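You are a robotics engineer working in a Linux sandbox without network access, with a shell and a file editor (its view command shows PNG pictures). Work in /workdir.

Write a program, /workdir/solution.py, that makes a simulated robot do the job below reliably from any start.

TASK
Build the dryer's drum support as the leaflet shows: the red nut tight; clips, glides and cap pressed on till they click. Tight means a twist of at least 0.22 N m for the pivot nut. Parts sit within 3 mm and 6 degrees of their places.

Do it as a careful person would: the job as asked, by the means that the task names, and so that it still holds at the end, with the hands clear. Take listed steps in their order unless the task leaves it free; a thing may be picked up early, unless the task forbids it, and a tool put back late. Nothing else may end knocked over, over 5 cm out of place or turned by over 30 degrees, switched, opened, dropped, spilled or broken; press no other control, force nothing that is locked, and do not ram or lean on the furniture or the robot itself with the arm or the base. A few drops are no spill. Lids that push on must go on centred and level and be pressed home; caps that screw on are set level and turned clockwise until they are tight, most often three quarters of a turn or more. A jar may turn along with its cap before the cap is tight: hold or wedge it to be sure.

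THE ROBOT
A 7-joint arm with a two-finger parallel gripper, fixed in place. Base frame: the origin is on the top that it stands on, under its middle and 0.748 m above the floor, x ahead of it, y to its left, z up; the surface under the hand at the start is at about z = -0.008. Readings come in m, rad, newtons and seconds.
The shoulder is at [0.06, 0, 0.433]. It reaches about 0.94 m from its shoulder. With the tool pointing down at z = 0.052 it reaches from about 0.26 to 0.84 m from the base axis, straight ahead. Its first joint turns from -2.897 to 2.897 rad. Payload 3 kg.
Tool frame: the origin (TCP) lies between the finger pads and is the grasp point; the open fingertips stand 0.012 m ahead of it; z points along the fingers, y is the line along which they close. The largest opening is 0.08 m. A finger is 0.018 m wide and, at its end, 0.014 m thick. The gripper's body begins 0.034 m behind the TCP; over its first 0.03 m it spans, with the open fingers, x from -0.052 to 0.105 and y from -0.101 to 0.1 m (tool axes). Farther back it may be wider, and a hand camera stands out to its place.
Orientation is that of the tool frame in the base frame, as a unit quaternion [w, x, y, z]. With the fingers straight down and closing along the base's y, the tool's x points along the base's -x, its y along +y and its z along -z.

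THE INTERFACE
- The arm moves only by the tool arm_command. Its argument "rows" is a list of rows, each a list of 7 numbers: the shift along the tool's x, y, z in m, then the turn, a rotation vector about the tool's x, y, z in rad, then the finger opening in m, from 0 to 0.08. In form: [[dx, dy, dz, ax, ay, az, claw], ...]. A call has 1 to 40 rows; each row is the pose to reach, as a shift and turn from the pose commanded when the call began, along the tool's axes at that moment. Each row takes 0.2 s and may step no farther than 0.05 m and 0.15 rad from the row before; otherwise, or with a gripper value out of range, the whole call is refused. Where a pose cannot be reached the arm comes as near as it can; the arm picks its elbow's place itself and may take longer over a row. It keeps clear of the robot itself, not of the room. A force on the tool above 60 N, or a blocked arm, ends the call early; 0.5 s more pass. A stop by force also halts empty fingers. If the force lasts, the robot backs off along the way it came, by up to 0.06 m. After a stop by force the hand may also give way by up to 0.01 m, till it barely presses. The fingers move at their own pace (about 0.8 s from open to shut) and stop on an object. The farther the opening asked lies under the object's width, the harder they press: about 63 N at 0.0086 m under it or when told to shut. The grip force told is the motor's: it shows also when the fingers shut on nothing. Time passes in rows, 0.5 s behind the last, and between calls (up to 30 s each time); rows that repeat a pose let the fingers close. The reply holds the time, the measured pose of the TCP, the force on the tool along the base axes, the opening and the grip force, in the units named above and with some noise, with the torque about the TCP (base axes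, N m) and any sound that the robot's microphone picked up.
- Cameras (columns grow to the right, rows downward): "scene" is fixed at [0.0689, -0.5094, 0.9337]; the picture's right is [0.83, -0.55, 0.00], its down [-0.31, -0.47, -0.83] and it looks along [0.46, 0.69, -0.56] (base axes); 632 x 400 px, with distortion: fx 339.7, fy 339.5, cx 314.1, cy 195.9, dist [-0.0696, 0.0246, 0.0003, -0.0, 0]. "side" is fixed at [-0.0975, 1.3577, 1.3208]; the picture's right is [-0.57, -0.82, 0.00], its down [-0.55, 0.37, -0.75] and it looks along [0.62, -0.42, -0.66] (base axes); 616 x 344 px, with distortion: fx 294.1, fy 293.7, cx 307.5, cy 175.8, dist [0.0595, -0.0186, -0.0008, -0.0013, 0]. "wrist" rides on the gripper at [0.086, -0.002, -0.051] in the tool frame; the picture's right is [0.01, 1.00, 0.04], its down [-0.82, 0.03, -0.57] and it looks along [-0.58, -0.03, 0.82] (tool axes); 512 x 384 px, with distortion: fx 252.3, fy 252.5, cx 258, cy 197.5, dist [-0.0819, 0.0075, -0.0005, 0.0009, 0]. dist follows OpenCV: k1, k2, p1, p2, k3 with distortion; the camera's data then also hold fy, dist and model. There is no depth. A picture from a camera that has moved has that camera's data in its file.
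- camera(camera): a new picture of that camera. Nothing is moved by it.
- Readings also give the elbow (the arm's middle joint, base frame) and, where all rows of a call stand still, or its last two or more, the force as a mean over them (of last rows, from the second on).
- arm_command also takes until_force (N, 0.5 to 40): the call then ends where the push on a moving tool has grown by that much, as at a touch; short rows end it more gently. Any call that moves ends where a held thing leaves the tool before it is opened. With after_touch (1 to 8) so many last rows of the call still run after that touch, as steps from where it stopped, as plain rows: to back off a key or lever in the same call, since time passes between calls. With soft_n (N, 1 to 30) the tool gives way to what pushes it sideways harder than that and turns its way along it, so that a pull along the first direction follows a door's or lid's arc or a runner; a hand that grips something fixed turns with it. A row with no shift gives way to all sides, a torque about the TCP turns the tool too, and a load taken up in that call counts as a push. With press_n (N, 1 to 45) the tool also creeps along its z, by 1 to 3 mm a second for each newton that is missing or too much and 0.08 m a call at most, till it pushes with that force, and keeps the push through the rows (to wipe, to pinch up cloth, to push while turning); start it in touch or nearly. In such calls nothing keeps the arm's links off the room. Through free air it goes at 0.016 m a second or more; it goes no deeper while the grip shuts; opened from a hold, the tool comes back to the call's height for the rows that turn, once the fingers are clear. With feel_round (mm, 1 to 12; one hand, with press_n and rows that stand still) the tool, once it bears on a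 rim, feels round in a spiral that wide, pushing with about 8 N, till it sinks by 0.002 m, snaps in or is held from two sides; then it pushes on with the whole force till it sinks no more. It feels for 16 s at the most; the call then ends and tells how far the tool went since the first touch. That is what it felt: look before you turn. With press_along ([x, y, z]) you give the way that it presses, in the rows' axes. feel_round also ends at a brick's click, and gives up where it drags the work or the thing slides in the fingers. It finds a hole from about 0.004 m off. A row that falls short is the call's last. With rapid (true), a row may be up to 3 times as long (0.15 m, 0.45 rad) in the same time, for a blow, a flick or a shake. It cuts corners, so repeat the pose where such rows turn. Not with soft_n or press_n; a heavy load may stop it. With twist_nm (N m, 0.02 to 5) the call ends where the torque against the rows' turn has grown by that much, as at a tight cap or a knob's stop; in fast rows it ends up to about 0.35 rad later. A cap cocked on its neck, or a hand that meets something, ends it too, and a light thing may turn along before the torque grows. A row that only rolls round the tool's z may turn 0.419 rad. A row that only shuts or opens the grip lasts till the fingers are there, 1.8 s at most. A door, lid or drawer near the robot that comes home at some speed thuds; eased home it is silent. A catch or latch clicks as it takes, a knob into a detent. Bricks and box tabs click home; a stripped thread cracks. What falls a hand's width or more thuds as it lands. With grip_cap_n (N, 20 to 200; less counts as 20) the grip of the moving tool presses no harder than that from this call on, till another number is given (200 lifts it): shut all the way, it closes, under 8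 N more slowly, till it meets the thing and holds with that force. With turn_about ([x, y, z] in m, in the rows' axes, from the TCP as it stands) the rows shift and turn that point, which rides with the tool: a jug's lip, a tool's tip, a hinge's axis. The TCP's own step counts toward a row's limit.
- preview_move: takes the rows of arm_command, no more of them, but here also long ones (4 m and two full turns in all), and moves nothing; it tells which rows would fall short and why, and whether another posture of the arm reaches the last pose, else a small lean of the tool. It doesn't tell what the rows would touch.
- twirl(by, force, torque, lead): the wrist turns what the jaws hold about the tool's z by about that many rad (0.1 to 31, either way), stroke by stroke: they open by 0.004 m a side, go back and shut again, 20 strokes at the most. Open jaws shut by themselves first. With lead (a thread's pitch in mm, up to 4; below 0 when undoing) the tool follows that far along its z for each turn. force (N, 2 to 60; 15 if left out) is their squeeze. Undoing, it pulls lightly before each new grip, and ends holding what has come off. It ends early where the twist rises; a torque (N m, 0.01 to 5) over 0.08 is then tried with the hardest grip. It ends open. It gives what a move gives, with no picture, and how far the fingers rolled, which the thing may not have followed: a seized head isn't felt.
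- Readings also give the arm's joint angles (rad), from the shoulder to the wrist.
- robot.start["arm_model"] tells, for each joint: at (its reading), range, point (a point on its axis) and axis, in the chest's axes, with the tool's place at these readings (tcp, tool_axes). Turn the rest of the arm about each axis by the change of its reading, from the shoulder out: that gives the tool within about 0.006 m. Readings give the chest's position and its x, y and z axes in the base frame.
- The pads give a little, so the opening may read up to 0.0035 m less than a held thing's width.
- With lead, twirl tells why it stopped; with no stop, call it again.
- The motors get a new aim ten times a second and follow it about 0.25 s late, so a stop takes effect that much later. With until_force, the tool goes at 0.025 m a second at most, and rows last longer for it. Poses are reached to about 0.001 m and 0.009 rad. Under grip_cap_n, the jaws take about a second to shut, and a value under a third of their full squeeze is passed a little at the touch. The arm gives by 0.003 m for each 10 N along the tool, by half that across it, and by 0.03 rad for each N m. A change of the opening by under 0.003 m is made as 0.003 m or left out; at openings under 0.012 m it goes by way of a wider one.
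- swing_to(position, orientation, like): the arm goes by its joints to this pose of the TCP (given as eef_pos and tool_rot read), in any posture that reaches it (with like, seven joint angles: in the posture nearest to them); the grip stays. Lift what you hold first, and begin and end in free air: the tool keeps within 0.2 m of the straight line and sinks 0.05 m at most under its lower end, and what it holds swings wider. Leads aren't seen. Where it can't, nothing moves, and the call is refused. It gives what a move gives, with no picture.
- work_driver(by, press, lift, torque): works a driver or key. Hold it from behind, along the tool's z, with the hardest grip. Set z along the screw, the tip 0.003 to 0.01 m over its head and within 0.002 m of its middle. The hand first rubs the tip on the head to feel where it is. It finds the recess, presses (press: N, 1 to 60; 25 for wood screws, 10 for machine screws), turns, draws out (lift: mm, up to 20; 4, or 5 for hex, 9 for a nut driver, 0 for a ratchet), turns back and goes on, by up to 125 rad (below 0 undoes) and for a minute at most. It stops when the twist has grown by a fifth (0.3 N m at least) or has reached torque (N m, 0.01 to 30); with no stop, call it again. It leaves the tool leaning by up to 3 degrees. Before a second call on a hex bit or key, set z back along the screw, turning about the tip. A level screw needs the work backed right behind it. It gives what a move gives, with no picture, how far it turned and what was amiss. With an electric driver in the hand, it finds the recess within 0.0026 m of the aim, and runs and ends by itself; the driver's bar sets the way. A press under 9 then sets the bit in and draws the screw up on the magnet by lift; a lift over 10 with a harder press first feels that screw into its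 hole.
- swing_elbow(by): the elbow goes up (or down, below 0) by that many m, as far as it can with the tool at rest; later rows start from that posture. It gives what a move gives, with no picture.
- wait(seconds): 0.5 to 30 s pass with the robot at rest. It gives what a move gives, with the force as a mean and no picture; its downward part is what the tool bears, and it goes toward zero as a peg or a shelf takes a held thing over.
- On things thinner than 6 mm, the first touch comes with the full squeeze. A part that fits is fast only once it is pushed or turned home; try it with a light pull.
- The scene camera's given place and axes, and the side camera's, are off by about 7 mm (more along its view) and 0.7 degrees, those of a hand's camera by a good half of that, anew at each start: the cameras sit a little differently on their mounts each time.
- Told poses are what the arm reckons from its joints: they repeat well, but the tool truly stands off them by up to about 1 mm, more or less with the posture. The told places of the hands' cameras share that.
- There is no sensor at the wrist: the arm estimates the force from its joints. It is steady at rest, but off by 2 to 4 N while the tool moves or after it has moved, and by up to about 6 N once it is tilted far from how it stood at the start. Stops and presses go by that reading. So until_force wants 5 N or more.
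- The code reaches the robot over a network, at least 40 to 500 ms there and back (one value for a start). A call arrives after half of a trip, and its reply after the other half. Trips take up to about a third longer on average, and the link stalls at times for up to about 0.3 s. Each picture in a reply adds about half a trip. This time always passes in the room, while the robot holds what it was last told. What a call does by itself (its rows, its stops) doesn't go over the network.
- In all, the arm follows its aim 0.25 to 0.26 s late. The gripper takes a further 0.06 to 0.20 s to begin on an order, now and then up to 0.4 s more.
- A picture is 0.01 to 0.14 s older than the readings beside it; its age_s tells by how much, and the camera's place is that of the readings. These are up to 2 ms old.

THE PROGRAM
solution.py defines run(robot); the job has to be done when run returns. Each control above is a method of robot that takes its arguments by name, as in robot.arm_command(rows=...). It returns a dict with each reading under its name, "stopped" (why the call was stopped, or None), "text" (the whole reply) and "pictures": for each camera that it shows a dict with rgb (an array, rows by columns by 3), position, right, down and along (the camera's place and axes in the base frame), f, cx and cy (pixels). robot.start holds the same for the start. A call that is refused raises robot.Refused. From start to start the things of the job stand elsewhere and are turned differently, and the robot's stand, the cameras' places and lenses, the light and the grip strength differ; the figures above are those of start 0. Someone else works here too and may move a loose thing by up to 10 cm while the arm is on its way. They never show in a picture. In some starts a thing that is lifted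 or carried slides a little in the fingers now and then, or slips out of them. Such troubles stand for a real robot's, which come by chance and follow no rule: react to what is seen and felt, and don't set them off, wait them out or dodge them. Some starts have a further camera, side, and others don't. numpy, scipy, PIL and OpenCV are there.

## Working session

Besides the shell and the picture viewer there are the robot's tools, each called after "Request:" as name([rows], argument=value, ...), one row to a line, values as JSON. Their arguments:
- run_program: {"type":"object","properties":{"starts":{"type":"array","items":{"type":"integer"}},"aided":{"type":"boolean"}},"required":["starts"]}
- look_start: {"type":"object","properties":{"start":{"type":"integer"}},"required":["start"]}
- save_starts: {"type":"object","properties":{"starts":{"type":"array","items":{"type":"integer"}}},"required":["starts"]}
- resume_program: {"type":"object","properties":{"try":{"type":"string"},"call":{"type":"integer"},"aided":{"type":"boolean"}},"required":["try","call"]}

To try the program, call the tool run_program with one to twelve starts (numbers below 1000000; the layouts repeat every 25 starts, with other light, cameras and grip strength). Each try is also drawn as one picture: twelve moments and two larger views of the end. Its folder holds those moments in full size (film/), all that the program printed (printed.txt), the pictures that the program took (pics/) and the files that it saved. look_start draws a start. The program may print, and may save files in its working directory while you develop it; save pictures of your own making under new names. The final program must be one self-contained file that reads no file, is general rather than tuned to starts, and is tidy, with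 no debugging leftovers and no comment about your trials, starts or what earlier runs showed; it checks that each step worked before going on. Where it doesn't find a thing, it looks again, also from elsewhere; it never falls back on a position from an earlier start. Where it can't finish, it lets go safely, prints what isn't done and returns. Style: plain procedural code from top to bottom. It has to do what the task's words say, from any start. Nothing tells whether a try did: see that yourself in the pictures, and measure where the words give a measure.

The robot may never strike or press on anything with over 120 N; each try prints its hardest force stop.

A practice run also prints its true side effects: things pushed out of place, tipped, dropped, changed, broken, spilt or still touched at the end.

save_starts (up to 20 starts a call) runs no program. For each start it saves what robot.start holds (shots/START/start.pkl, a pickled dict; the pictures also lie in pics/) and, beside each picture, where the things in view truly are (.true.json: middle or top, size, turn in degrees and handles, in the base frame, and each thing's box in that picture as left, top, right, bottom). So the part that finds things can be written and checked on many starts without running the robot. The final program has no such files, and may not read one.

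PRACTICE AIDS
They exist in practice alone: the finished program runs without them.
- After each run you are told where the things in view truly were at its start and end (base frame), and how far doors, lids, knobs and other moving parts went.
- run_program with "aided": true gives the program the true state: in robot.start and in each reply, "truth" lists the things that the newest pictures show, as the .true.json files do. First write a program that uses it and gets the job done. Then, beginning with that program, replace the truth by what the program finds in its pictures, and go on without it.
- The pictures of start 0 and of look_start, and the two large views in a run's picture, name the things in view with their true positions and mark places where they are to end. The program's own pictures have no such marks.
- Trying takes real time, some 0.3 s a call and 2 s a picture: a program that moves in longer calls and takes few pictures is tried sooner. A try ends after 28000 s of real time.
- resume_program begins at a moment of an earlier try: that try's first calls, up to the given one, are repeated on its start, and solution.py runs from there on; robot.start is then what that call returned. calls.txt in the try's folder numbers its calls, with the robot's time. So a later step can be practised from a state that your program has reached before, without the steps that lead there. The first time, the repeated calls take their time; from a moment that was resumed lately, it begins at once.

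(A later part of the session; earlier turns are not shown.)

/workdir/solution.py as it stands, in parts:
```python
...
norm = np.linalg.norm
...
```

View /workdir/runs/041_start73019/film.png

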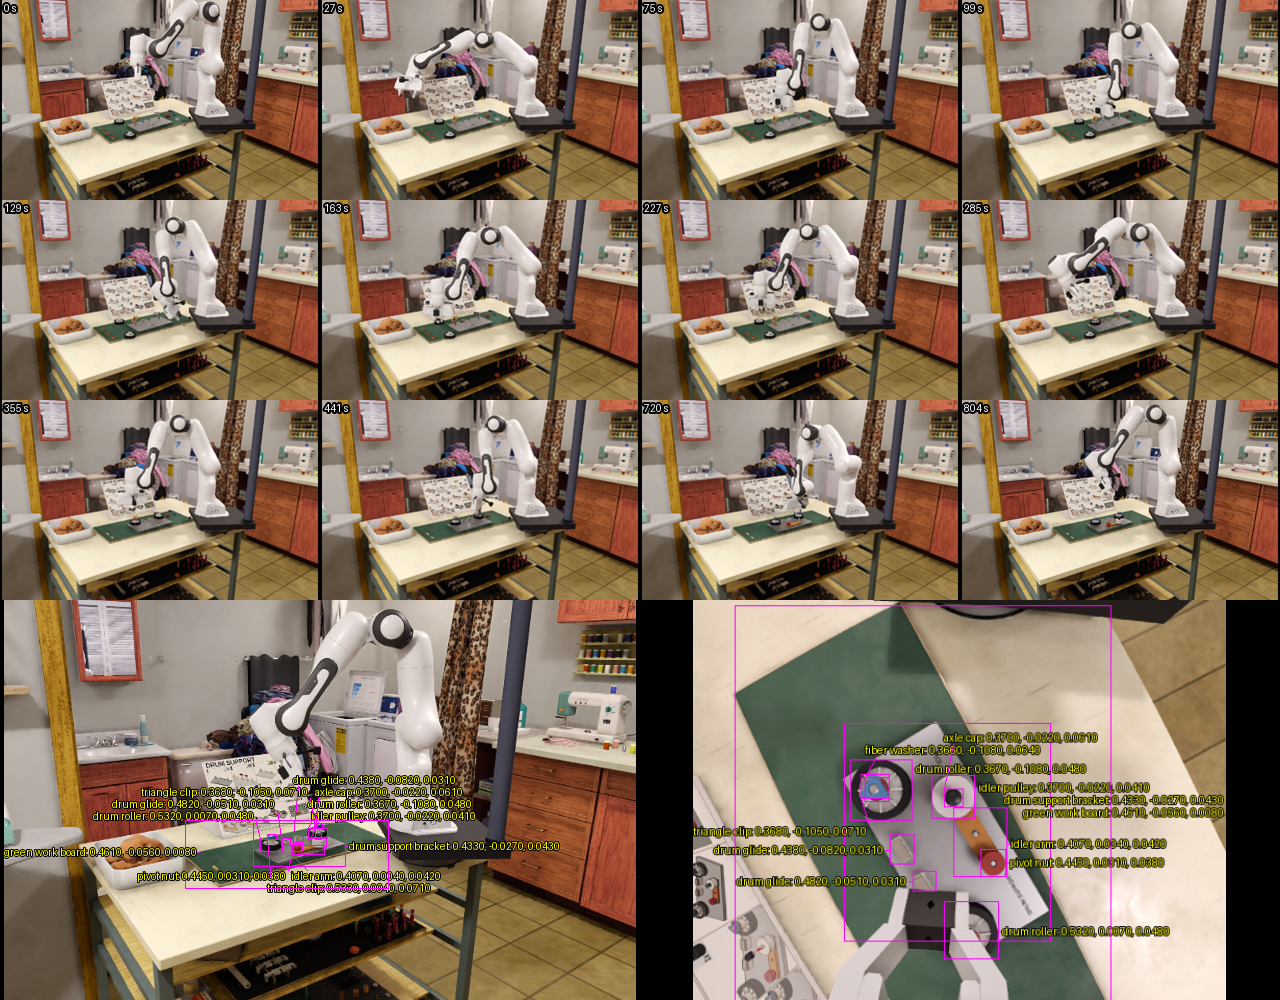

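Request:
run_program(starts=[74001,75005,76008,77010,78013,79018,80022])

```text
start 74001: the program ran to its end; ended at 830 s after 372 calls; force stops 0; side effects: none; picture: runs/042_start74001/film.png
truly, at the start (base frame, m): drum support bracket middle [0.514, 0.416, 0.035], turned -56.0 degrees; idler arm middle [0.565, 0.206, 0.022], turned 159.0 degrees; idler pulley middle [0.368, 0.241, 0.013], turned -49.0 degrees; brass spacer middle [0.846, 0.096, -0.002], turned -10.0 degrees; drum roller middle [0.694, 0.191, 0.017], turned -108.0 degrees; fiber washer middle [0.806, 0.288, 0.011], turned 161.0 degrees; brass spacer middle [0.796, 0.145, 0.008], turned 87.0 degrees; drum roller middle [0.746, 0.354, 0.017], turned 114.0 degrees; fiber washer middle [0.813, 0.352, 0.011], turned -7.0 degrees; pivot nut middle [0.309, 0.297, 0.01], turned -75.0 degrees; axle cap middle [0.16, 0.487, 0.0], turned -44.0 degrees; triangle clip middle [0.125, 0.24, -0.003], turned -4.0 degrees; drum glide middle [0.253, 0.368, 0.011], turned 92.0 degrees; triangle clip middle [0.248, 0.219, 0.006], turned -12.0 degrees; drum glide middle [0.177, 0.368, 0.011], turned 34.0 degrees; drum support leaflet middle [0.529, -0.038, 0.125], turned -179.0 degrees
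truly, at the end (base frame, m): drum support bracket middle [0.516, 0.414, 0.035], turned -56.0 degrees; idler arm middle [0.482, 0.389, 0.035], turned -56.0 degrees; idler pulley middle [0.509, 0.35, 0.036], turned -62.0 degrees; drum roller middle [0.6, 0.343, 0.044], turned -74.0 degrees; fiber washer middle [0.6, 0.344, 0.06], turned 149.0 degrees; drum roller middle [0.483, 0.519, 0.036], turned 101.0 degrees; fiber washer middle [0.483, 0.52, 0.052], turned 12.0 degrees; pivot nut middle [0.456, 0.428, 0.03], turned 166.0 degrees; axle cap middle [0.509, 0.35, 0.055], turned 150.0 degrees; triangle clip middle [0.6, 0.341, 0.067], turned -176.0 degrees; drum glide middle [0.542, 0.464, 0.02], turned 124.0 degrees; triangle clip middle [0.485, 0.521, 0.059], turned -57.0 degrees; drum glide middle [0.573, 0.418, 0.022], turned -56.0 degrees; green work board middle [0.507, 0.277, 0.001], turned 174.0 degrees
Setback: the roller has slipped out of the fingers.
The nut bore a twist of 0.38 N m.
The drum support is built.

start 75005: the program ran to its end; ended at 739 s after 326 calls; force stops 0; side effects: none; picture: runs/042_start75005/film.png
truly, at the start (base frame, m): drum support bracket middle [0.328, -0.039, 0.044], turned -145.0 degrees; idler arm middle [0.483, -0.136, 0.029], turned 127.0 degrees; idler pulley middle [0.293, -0.211, 0.02], turned -110.0 degrees; brass spacer middle [0.731, 0.018, 0.006], turned -68.0 degrees; drum roller middle [0.56, -0.087, 0.024], turned 33.0 degrees; fiber washer middle [0.594, 0.113, 0.019], turned -138.0 degrees; brass spacer middle [0.686, 0.08, 0.006], turned -165.0 degrees; drum roller middle [0.524, 0.072, 0.024], turned -106.0 degrees; fiber washer middle [0.557, 0.168, 0.019], turned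 -115.0 degrees; pivot nut middle [0.155, -0.202, 0.018], turned 88.0 degrees; axle cap middle [0.211, -0.203, 0.017], turned -126.0 degrees; triangle clip middle [0.15, -0.398, 0.004], turned -134.0 degrees; drum glide middle [0.055, -0.269, 0.008], turned -58.0 degrees; triangle clip middle [0.207, -0.268, 0.014], turned 140.0 degrees; drum glide middle [0.073, -0.209, 0.018], turned 56.0 degrees; drum support leaflet middle [0.603, -0.327, 0.132], turned -145.0 degrees
truly, at the end (base frame, m): drum support bracket middle [0.323, -0.036, 0.044], turned -144.0 degrees; idler arm middle [0.296, -0.004, 0.043], turned -144.0 degrees; idler pulley middle [0.258, -0.032, 0.042], turned -45.0 degrees; drum roller middle [0.424, 0.001, 0.05], turned 69.0 degrees; fiber washer middle [0.423, 0.001, 0.066], turned -116.0 degrees; drum roller middle [0.257, -0.121, 0.05], turned -131.0 degrees; fiber washer middle [0.258, -0.121, 0.066], turned -109.0 degrees; pivot nut middle [0.334, 0.024, 0.039], turned 96.0 degrees; axle cap middle [0.258, -0.032, 0.061], turned -60.0 degrees; triangle clip middle [0.259, -0.123, 0.072], turned -143.0 degrees; drum glide middle [0.33, -0.092, 0.032], turned -143.0 degrees; triangle clip middle [0.425, -0.001, 0.072], turned -144.0 degrees; drum glide middle [0.374, -0.059, 0.032], turned 36.0 degrees; green work board middle [0.366, -0.081, 0.009], turned -145.0 degrees
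The nut bore a twist of 0.43 N m.
The drum support is built.

start 76008: the program ran to its end; ended at 704 s after 338 calls; force stops 0; side effects: none; picture: runs/042_start76008/film.png
truly, at the start (base frame, m): drum support bracket middle [0.399, 0.466, 0.032], turned -6.0 degrees; idler arm middle [0.396, 0.18, 0.01], turned 171.0 degrees; idler pulley middle [0.241, 0.248, 0.01], turned -60.0 degrees; brass spacer middle [0.709, 0.241, 0.006], turned 177.0 degrees; drum roller middle [0.517, 0.238, 0.014], turned -158.0 degrees; fiber washer middle [0.721, 0.376, 0.009], turned 1.0 degrees; brass spacer middle [0.667, 0.184, -0.004], turned 171.0 degrees; drum roller middle [0.63, 0.407, 0.014], turned -122.0 degrees; fiber washer middle [0.726, 0.433, 0.009], turned 171.0 degrees; pivot nut middle [0.293, 0.3, 0.008], turned -68.0 degrees; axle cap middle [0.208, 0.525, -0.002], turned 157.0 degrees; triangle clip middle [0.054, 0.369, 0.004], turned -105.0 degrees; drum glide middle [0.076, 0.506, -0.001], turned 18.0 degrees; triangle clip middle [0.139, 0.322, 0.004], turned 21.0 degrees; drum glide middle [0.128, 0.391, 0.009], turned -22.0 degrees; drum support leaflet middle [0.504, 0.043, 0.123], turned 178.0 degrees
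truly, at the end (base frame, m): drum support bracket middle [0.401, 0.468, 0.032], turned -6.0 degrees; idler arm middle [0.399, 0.429, 0.032], turned -6.0 degrees; idler pulley middle [0.445, 0.424, 0.032], turned -8.0 degrees; drum roller middle [0.503, 0.487, 0.037], turned -135.0 degrees; fiber washer middle [0.504, 0.487, 0.052], turned 55.0 degrees; drum roller middle [0.305, 0.508, 0.036], turned -112.0 degrees; fiber washer middle [0.304, 0.507, 0.052], turned 167.0 degrees; pivot nut middle [0.354, 0.433, 0.029], turned -132.0 degrees; axle cap middle [0.444, 0.425, 0.05], turned 135.0 degrees; triangle clip middle [0.506, 0.486, 0.059], turned -126.0 degrees; drum glide middle [0.433, 0.513, 0.019], turned -6.0 degrees; triangle clip middle [0.305, 0.511, 0.058], turned -6.0 degrees; drum glide middle [0.379, 0.518, 0.019], turned -5.0 degrees; green work board middle [0.403, 0.344, -0.001], turned 179.0 degrees; drum support leaflet middle [0.504, 0.043, 0.123], turned 178.0 degrees
The nut bore a twist of 0.40 N m.
The drum support is built.

start 77010: the program ran to its end; ended at 756 s after 332 calls; force stops 0; side effects: none; picture: runs/042_start77010/film.png
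truly, at the start (base frame, m): drum support bracket middle [0.472, 0.146, 0.042], turned -14.0 degrees; idler arm middle [0.581, 0.277, 0.027], turned 31.0 degrees; idler pulley middle [0.694, 0.257, 0.018], turned -55.0 degrees; brass spacer middle [0.18, 0.369, 0.014], turned 16.0 degrees; drum roller middle [0.288, 0.329, 0.022], turned -14.0 degrees; fiber washer middle [0.174, 0.217, 0.017], turned 146.0 degrees; brass spacer middle [0.211, 0.236, 0.014], turned 129.0 degrees; drum roller middle [0.249, 0.175, 0.022], turned -152.0 degrees; fiber washer middle [0.167, 0.147, 0.017], turned 2.0 degrees; pivot nut middle [0.671, 0.157, 0.016], turned 119.0 degrees; axle cap middle [0.758, 0.084, 0.015], turned 24.0 degrees; triangle clip middle [0.854, 0.13, 0.002], turned -89.0 degrees; drum glide middle [0.786, -0.045, 0.007], turned 60.0 degrees; triangle clip middle [0.843, 0.183, 0.009], turned 79.0 degrees; drum glide middle [0.804, 0.073, 0.016], turned -90.0 degrees; green work board middle [0.485, 0.189, 0.007], turned -11.0 degrees
truly, at the end (base frame, m): drum support bracket middle [0.472, 0.145, 0.042], turned -14.0 degrees; idler arm middle [0.465, 0.105, 0.041], turned -14.0 degrees; idler pulley middle [0.511, 0.093, 0.04], turned -56.0 degrees; drum roller middle [0.58, 0.148, 0.048], turned -28.0 degrees; fiber washer middle [0.379, 0.199, 0.064], turned 143.0 degrees; brass spacer middle [0.379, 0.2, 0.027], turned 113.0 degrees; drum roller middle [0.379, 0.199, 0.048], turned 44.0 degrees; fiber washer middle [0.58, 0.149, 0.064], turned -5.0 degrees; pivot nut middle [0.419, 0.116, 0.038], turned -160.0 degrees; axle cap middle [0.51, 0.093, 0.059], turned 85.0 degrees; triangle clip middle [0.577, 0.148, 0.071], turned 105.0 degrees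; drum glide middle [0.511, 0.186, 0.03], turned -14.0 degrees; triangle clip middle [0.381, 0.198, 0.071], turned -136.0 degrees; drum glide middle [0.458, 0.2, 0.03], turned -13.0 degrees; green work board middle [0.486, 0.189, 0.007], turned -11.0 degrees; drum support leaflet middle [0.586, 0.492, 0.131], turned -3.0 degrees
The nut bore a twist of 0.35 N m.
The drum support is built.

start 78013: the program ran to its end; ended at 718 s after 305 calls; force stops 0; side effects: none; picture: runs/042_start78013/film.png
truly, at the start (base frame, m): drum support bracket middle [0.544, 0.293, 0.037], turned 88.0 degrees; idler arm middle [0.588, 0.063, 0.024], turned 168.0 degrees; idler pulley middle [0.444, 0.058, 0.014], turned -93.0 degrees; brass spacer middle [0.76, 0.103, 0.009], turned -175.0 degrees; drum roller middle [0.693, 0.113, 0.018], turned -70.0 degrees; fiber washer middle [0.79, 0.19, 0.012], turned -19.0 degrees; brass spacer middle [0.823, 0.078, 0.009], turned 14.0 degrees; drum roller middle [0.724, 0.279, 0.018], turned 178.0 degrees; fiber washer middle [0.798, 0.258, 0.012], turned 166.0 degrees; pivot nut middle [0.437, 0.294, 0.012], turned 47.0 degrees; axle cap middle [0.257, 0.363, 0.002], turned 153.0 degrees; triangle clip middle [0.219, 0.124, 0.008], turned -49.0 degrees; drum glide middle [0.201, 0.335, 0.009], turned 146.0 degrees; triangle clip middle [0.176, 0.073, 0.008], turned -135.0 degrees; drum glide middle [0.166, 0.226, 0.012], turned 119.0 degrees; drum support leaflet middle [0.431, -0.148, 0.126], turned -179.0 degrees
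truly, at the end (base frame, m): drum support bracket middle [0.546, 0.294, 0.037], turned 87.0 degrees; idler arm middle [0.589, 0.294, 0.036], turned 87.0 degrees; idler pulley middle [0.591, 0.343, 0.034], turned -96.0 degrees; brass spacer middle [0.509, 0.188, 0.023], turned -116.0 degrees; drum roller middle [0.521, 0.402, 0.042], turned -14.0 degrees; fiber washer middle [0.521, 0.403, 0.058], turned -6.0 degrees; drum roller middle [0.509, 0.188, 0.045], turned -126.0 degrees; fiber washer middle [0.509, 0.189, 0.062], turned 147.0 degrees; pivot nut middle [0.586, 0.245, 0.033], turned -24.0 degrees; axle cap middle [0.591, 0.343, 0.054], turned 165.0 degrees; triangle clip middle [0.506, 0.189, 0.068], turned 87.0 degrees; drum glide middle [0.493, 0.268, 0.025], turned -92.0 degrees; triangle clip middle [0.522, 0.406, 0.065], turned -33.0 degrees; drum glide middle [0.496, 0.325, 0.024], turned -93.0 degrees; green work board middle [0.481, 0.178, 0.002], turned 177.0 degrees
The nut bore a twist of 0.63 N m.
The drum support is built.

start 79018: the program ran to its end; ended at 702 s after 337 calls; force stops 0; side effects: none; picture: runs/042_start79018/film.png
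truly, at the start (base frame, m): drum support bracket middle [0.563, 0.287, 0.042], turned 170.0 degrees; idler arm middle [0.602, 0.065, 0.018], turned 169.0 degrees; idler pulley middle [0.554, 0.141, 0.019], turned -93.0 degrees; brass spacer middle [0.826, 0.067, 0.015], turned 141.0 degrees; drum roller middle [0.759, 0.181, 0.023], turned 46.0 degrees; fiber washer middle [0.829, 0.227, 0.018], turned 170.0 degrees; brass spacer middle [0.828, 0.156, 0.015], turned -144.0 degrees; drum roller middle [0.76, 0.308, 0.023], turned 3.0 degrees; fiber washer middle [0.837, 0.285, 0.018], turned 173.0 degrees; pivot nut middle [0.354, 0.296, 0.017], turned -35.0 degrees; axle cap middle [0.275, 0.375, 0.017], turned -122.0 degrees; triangle clip middle [0.159, 0.298, 0.003], turned -139.0 degrees; drum glide middle [0.29, 0.433, 0.014], turned -147.0 degrees; triangle clip middle [0.245, 0.289, 0.013], turned -105.0 degrees; drum glide middle [0.247, 0.454, 0.008], turned 29.0 degrees; drum support leaflet middle [0.57, -0.073, 0.132], turned 166.0 degrees
truly, at the end (base frame, m): drum support bracket middle [0.564, 0.288, 0.042], turned 170.0 degrees; idler arm middle [0.569, 0.327, 0.041], turned 170.0 degrees; idler pulley middle [0.524, 0.335, 0.04], turned -72.0 degrees; drum roller middle [0.461, 0.277, 0.048], turned 21.0 degrees; fiber washer middle [0.657, 0.243, 0.063], turned 161.0 degrees; drum roller middle [0.656, 0.243, 0.048], turned -35.0 degrees; fiber washer middle [0.461, 0.277, 0.063], turned 6.0 degrees; pivot nut middle [0.613, 0.32, 0.038], turned -161.0 degrees; axle cap middle [0.524, 0.335, 0.059], turned -148.0 degrees; triangle clip middle [0.46, 0.274, 0.07], turned 170.0 degrees; drum glide middle [0.582, 0.236, 0.031], turned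 170.0 degrees; triangle clip middle [0.656, 0.24, 0.07], turned 168.0 degrees; drum glide middle [0.53, 0.246, 0.031], turned -10.0 degrees; green work board middle [0.533, 0.247, 0.008], turned 170.0 degrees; drum support leaflet middle [0.57, -0.073, 0.132], turned 166.0 degrees
The nut bore a twist of 0.36 N m.
The drum support is built.

start 80022: the program ran to its end; ended at 701 s after 332 calls; force stops 0; side effects: none; picture: runs/042_start80022/film.png
truly, at the start (base frame, m): drum support bracket middle [0.509, 0.407, 0.04], turned 80.0 degrees; idler arm middle [0.485, 0.172, 0.026], turned 26.0 degrees; idler pulley middle [0.324, 0.201, 0.016], turned 157.0 degrees; brass spacer middle [0.746, 0.096, 0.005], turned 180.0 degrees; drum roller middle [0.615, 0.179, 0.02], turned -105.0 degrees; fiber washer middle [0.773, 0.281, 0.014], turned 161.0 degrees; brass spacer middle [0.803, 0.134, 0.001], turned -29.0 degrees; drum roller middle [0.701, 0.369, 0.02], turned -12.0 degrees; fiber washer middle [0.783, 0.339, 0.014], turned 6.0 degrees; pivot nut middle [0.253, 0.303, 0.013], turned 95.0 degrees; axle cap middle [0.281, 0.36, 0.013], turned -5.0 degrees; triangle clip middle [0.154, 0.234, 0.009], turned 67.0 degrees; drum glide middle [0.17, 0.436, 0.014], turned 34.0 degrees; triangle clip middle [0.14, 0.331, 0.009], turned 2.0 degrees; drum glide middle [0.24, 0.477, 0.004], turned -10.0 degrees; green work board middle [0.465, 0.285, 0.003], turned 172.0 degrees
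truly, at the end (base frame, m): drum support bracket middle [0.51, 0.408, 0.04], turned 80.0 degrees; idler arm middle [0.555, 0.403, 0.038], turned 80.0 degrees; idler pulley middle [0.564, 0.454, 0.037], turned 89.0 degrees; brass spacer middle [0.46, 0.302, 0.025], turned 27.0 degrees; drum roller middle [0.497, 0.524, 0.044], turned -101.0 degrees; fiber washer middle [0.498, 0.525, 0.062], turned 159.0 degrees; drum roller middle [0.459, 0.303, 0.048], turned 53.0 degrees; fiber washer middle [0.46, 0.303, 0.066], turned -3.0 degrees; pivot nut middle [0.547, 0.352, 0.036], turned -70.0 degrees; axle cap middle [0.564, 0.454, 0.057], turned -27.0 degrees; triangle clip middle [0.5, 0.528, 0.069], turned -40.0 degrees; drum glide middle [0.462, 0.446, 0.026], turned 81.0 degrees; triangle clip middle [0.462, 0.305, 0.073], turned -39.0 degrees; drum glide middle [0.452, 0.387, 0.027], turned -100.0 degrees; green work board middle [0.466, 0.285, 0.003], turned 172.0 degrees
The nut bore a twist of 0.36 N m.
The drum support is built.
```

```bash
cd /workdir
cat > z1.py <<'E'
import glob,cv2,numpy as np
ims=[]
for d in sorted(glob.glob('runs/04[12]_start*')):
    F=sorted(glob.glob(d+'/pics/*_wrist.png'),key=lambda f:int(f.split('/')[-1].split('_')[0]))
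    im=cv2.imread(F[-1])[60:384,100:420].copy()
    im=cv2.resize(im,None,fx=1.2,fy=1.2,interpolation=cv2.INTER_CUBIC)
    cv2.putText(im,d.split('start')[1],(5,20),0,.7,(0,255,255),2); ims.append(im)
while len(ims)%5: ims.append(np.zeros_like(ims[0]))
cv2.imwrite('v/ends_041_042.png',np.vstack([np.hstack(ims[i:i+5]) for i in range(0,len(ims),5)]))
E
python3 z1.py
cat > z2.py <<'E'
import numpy as np
D={
74001:dict(b=(.516,.414,.035,-56),arm=(.482,.389,.035,-56),pul=(.509,.35,.036),nut=(.456,.428,.03),cap=(.509,.35,.055),r=[(.6,.343,.044),(.483,.519,.036)],w=[(.6,.344,.06),(.483,.52,.052)],c=[(.6,.341,.067,-176),(.485,.521,.059,-57)],g=[(.542,.464,.02,124),(.573,.418,.022,-56)]),
75005:dict(b=(.323,-.036,.044,-144),arm=(.296,-.004,.043,-144),pul=(.258,-.032,.042),nut=(.334,.024,.039),cap=(.258,-.032,.061),r=[(.424,.001,.05),(.257,-.121,.05)],w=[(.423,.001,.066),(.258,-.121,.066)],c=[(.259,-.123,.072,-143),(.425,-.001,.072,-144)],g=[(.33,-.092,.032,-143),(.374,-.059,.032,36)]),
76008:dict(b=(.401,.468,.032,-6),arm=(.399,.429,.032,-6),pul=(.445,.424,.032),nut=(.354,.433,.029),cap=(.444,.425,.05),r=[(.503,.487,.037),(.305,.508,.036)],w=[(.504,.487,.052),(.304,.507,.052)],c=[(.506,.486,.059,-126),(.305,.511,.058,-6)],g=[(.433,.513,.019,-6),(.379,.518,.019,-5)]),
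77010:dict(b=(.472,.145,.042,-14),arm=(.465,.105,.041,-14),pul=(.511,.093,.04),nut=(.419,.116,.038),cap=(.51,.093,.059),r=[(.58,.148,.048),(.379,.199,.048)],w=[(.379,.199,.064),(.58,.149,.064)],c=[(.577,.148,.071,105),(.381,.198,.071,-136)],g=[(.511,.186,.03,-14),(.458,.2,.03,-13)]),
78013:dict(b=(.546,.294,.037,87),arm=(.589,.294,.036,87),pul=(.591,.343,.034),nut=(.586,.245,.033),cap=(.591,.343,.054),r=[(.521,.402,.042),(.509,.188,.045)],w=[(.521,.403,.058),(.509,.189,.062)],c=[(.506,.189,.068,87),(.522,.406,.065,-33)],g=[(.493,.268,.025,-92),(.496,.325,.024,-93)]),
79018:dict(b=(.564,.288,.042,170),arm=(.569,.327,.041,170),pul=(.524,.335,.04),nut=(.613,.32,.038),cap=(.524,.335,.059),r=[(.461,.277,.048),(.656,.243,.048)],w=[(.657,.243,.063),(.461,.277,.063)],c=[(.46,.274,.07,170),(.656,.24,.07,168)],g=[(.582,.236,.031,170),(.53,.246,.031,-10)]),
80022:dict(b=(.51,.408,.04,80),arm=(.555,.403,.038,80),pul=(.564,.454,.037),nut=(.547,.352,.036),cap=(.564,.454,.057),r=[(.497,.524,.044),(.459,.303,.048)],w=[(.498,.525,.062),(.46,.303,.066)],c=[(.5,.528,.069,-40),(.462,.305,.073,-39)],g=[(.462,.446,.026,81),(.452,.387,.027,-100)]),
}
for s,d in D.items():
    b=d['b']; a=np.radians(b[3]); R=np.array([[np.cos(a),np.sin(a),0],[-np.sin(a),np.cos(a),0],[0,0,1]])
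    k=np.linalg.norm(np.subtract(*d['r']))/.21
    L=lambda p:np.round(R@(np.array(p[:3])-b[:3])/k*1000).astype(int).tolist()
    print(s,'scale %.3f'%k,{n:L(d[n]) for n in('arm','pul','nut','cap')})
    print('     ',{n:sorted(L(p) for p in d[n]) for n in 'rwcg'})
    print('      turn off: arm',d['arm'][3]-b[3],'clips',[(c[3]-b[3]+60)%120-60 for c in d['c']],'glides',[(c[3]-b[3]+90)%180-90 for c in d['g']])
E
python3 z2.py; cmp solution.py runs/042_start80022/solution.py && echo "solution unchanged"; grep -n -i -E "open\(|pickle|truth|#dev|imwrite|np\.(save|load)" solution.py; grep -n "^import\|^from" solution.py
```

```text
74001 scale 1.007 {'arm': [2, -42, 0], 'pul': [49, -41, 1], 'nut': [-45, -42, -5], 'cap': [49, -41, 20]}
      {'r': [[-105, 31, 1], [105, 30, 9]], 'w': [[-106, 32, 17], [104, 30, 25]], 'c': [[-105, 34, 24], [107, 29, 32]], 'g': [[-27, 49, -15], [28, 49, -13]]}
      turn off: arm 0 clips [0, -1] glides [0, 0]
75005 scale 0.985 {'arm': [3, -42, -1], 'pul': [51, -42, -2], 'nut': [-45, -43, -5], 'cap': [51, -42, 17]}
      {'r': [[-105, 30, 6], [105, 30, 6]], 'w': [[-104, 29, 22], [104, 31, 22]], 'c': [[-105, 32, 28], [104, 33, 28]], 'g': [[-28, 49, -12], [28, 50, -12]]}
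      turn off: arm 0 clips [1, 0] glides [1, 0]
76008 scale 0.948 {'arm': [2, -41, 0], 'pul': [51, -41, 0], 'nut': [-45, -42, -3], 'cap': [50, -40, 19]}
      {'r': [[-105, 31, 4], [105, 31, 5]], 'w': [[-106, 30, 21], [106, 31, 21]], 'c': [[-105, 35, 27], [108, 30, 28]], 'g': [[-29, 50, -14], [29, 51, -14]]}
      turn off: arm 0 clips [0, 0] glides [0, 1]
77010 scale 0.987 {'arm': [3, -41, -1], 'pul': [51, -42, -2], 'nut': [-45, -41, -4], 'cap': [50, -42, 17]}
      {'r': [[-105, 30, 6], [105, 29, 6]], 'w': [[-105, 30, 22], [105, 30, 22]], 'c': [[-102, 30, 29], [102, 29, 29]], 'g': [[-27, 51, -12], [28, 50, -12]]}
      turn off: arm 0 clips [-1, -2] glides [0, 1]
78013 scale 1.021 {'arm': [2, -42, -1], 'pul': [50, -42, -3], 'nut': [-46, -42, -4], 'cap': [50, -42, 17]}
      {'r': [[-106, 31, 8], [104, 30, 5]], 'w': [[-105, 31, 24], [105, 30, 21]], 'c': [[-105, 34, 30], [108, 29, 27]], 'g': [[-28, 51, -12], [28, 51, -13]]}
      turn off: arm 0 clips [0, 0] glides [1, 0]
79018 scale 0.943 {'arm': [2, -42, -1], 'pul': [50, -42, -2], 'nut': [-45, -42, -4], 'cap': [50, -42, 18]}
      {'r': [[-104, 30, 6], [106, 30, 6]], 'w': [[-105, 30, 22], [106, 30, 22]], 'c': [[-105, 33, 30], [106, 34, 30]], 'g': [[-28, 51, -12], [28, 50, -12]]}
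      turn off: arm 0 clips [0, -2] glides [0, 0]
80022 scale 1.068 {'arm': [3, -42, -2], 'pul': [51, -42, -3], 'nut': [-46, -43, -4], 'cap': [51, -42, 16]}
      {'r': [[-105, 30, 7], [105, 31, 4]], 'w': [[-105, 29, 24], [106, 30, 21]], 'c': [[-103, 28, 31], [109, 29, 27]], 'g': [[-29, 50, -12], [27, 50, -13]]}
      turn off: arm 0 clips [0, 1] glides [1, 0]
solution unchanged
8:from itertools import product
9:from types import SimpleNamespace as Record
11:import cv2
12:import numpy as np
13:from scipy.spatial import ConvexHull
14:from scipy.spatial.transform import Rotation
```

View /workdir/v/ends_041_042.png

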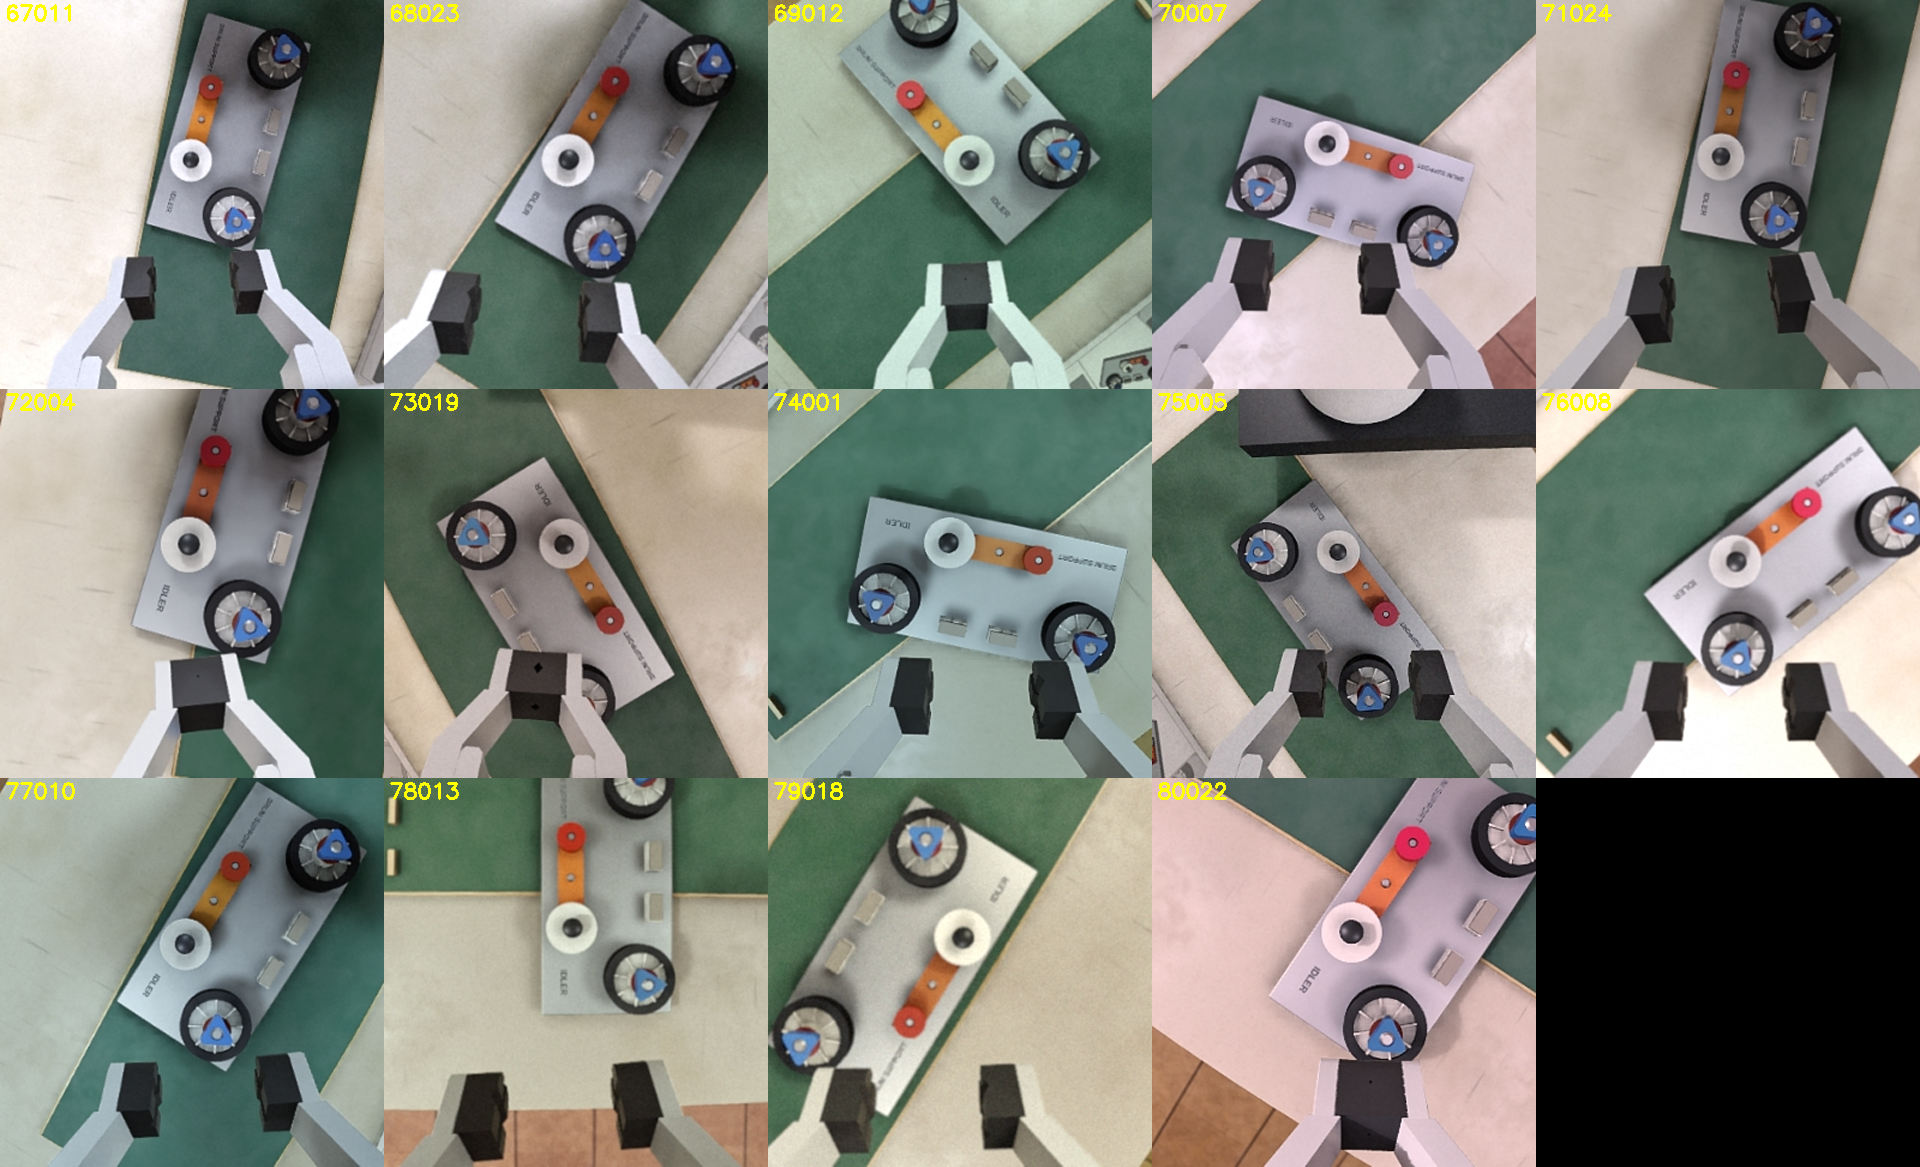

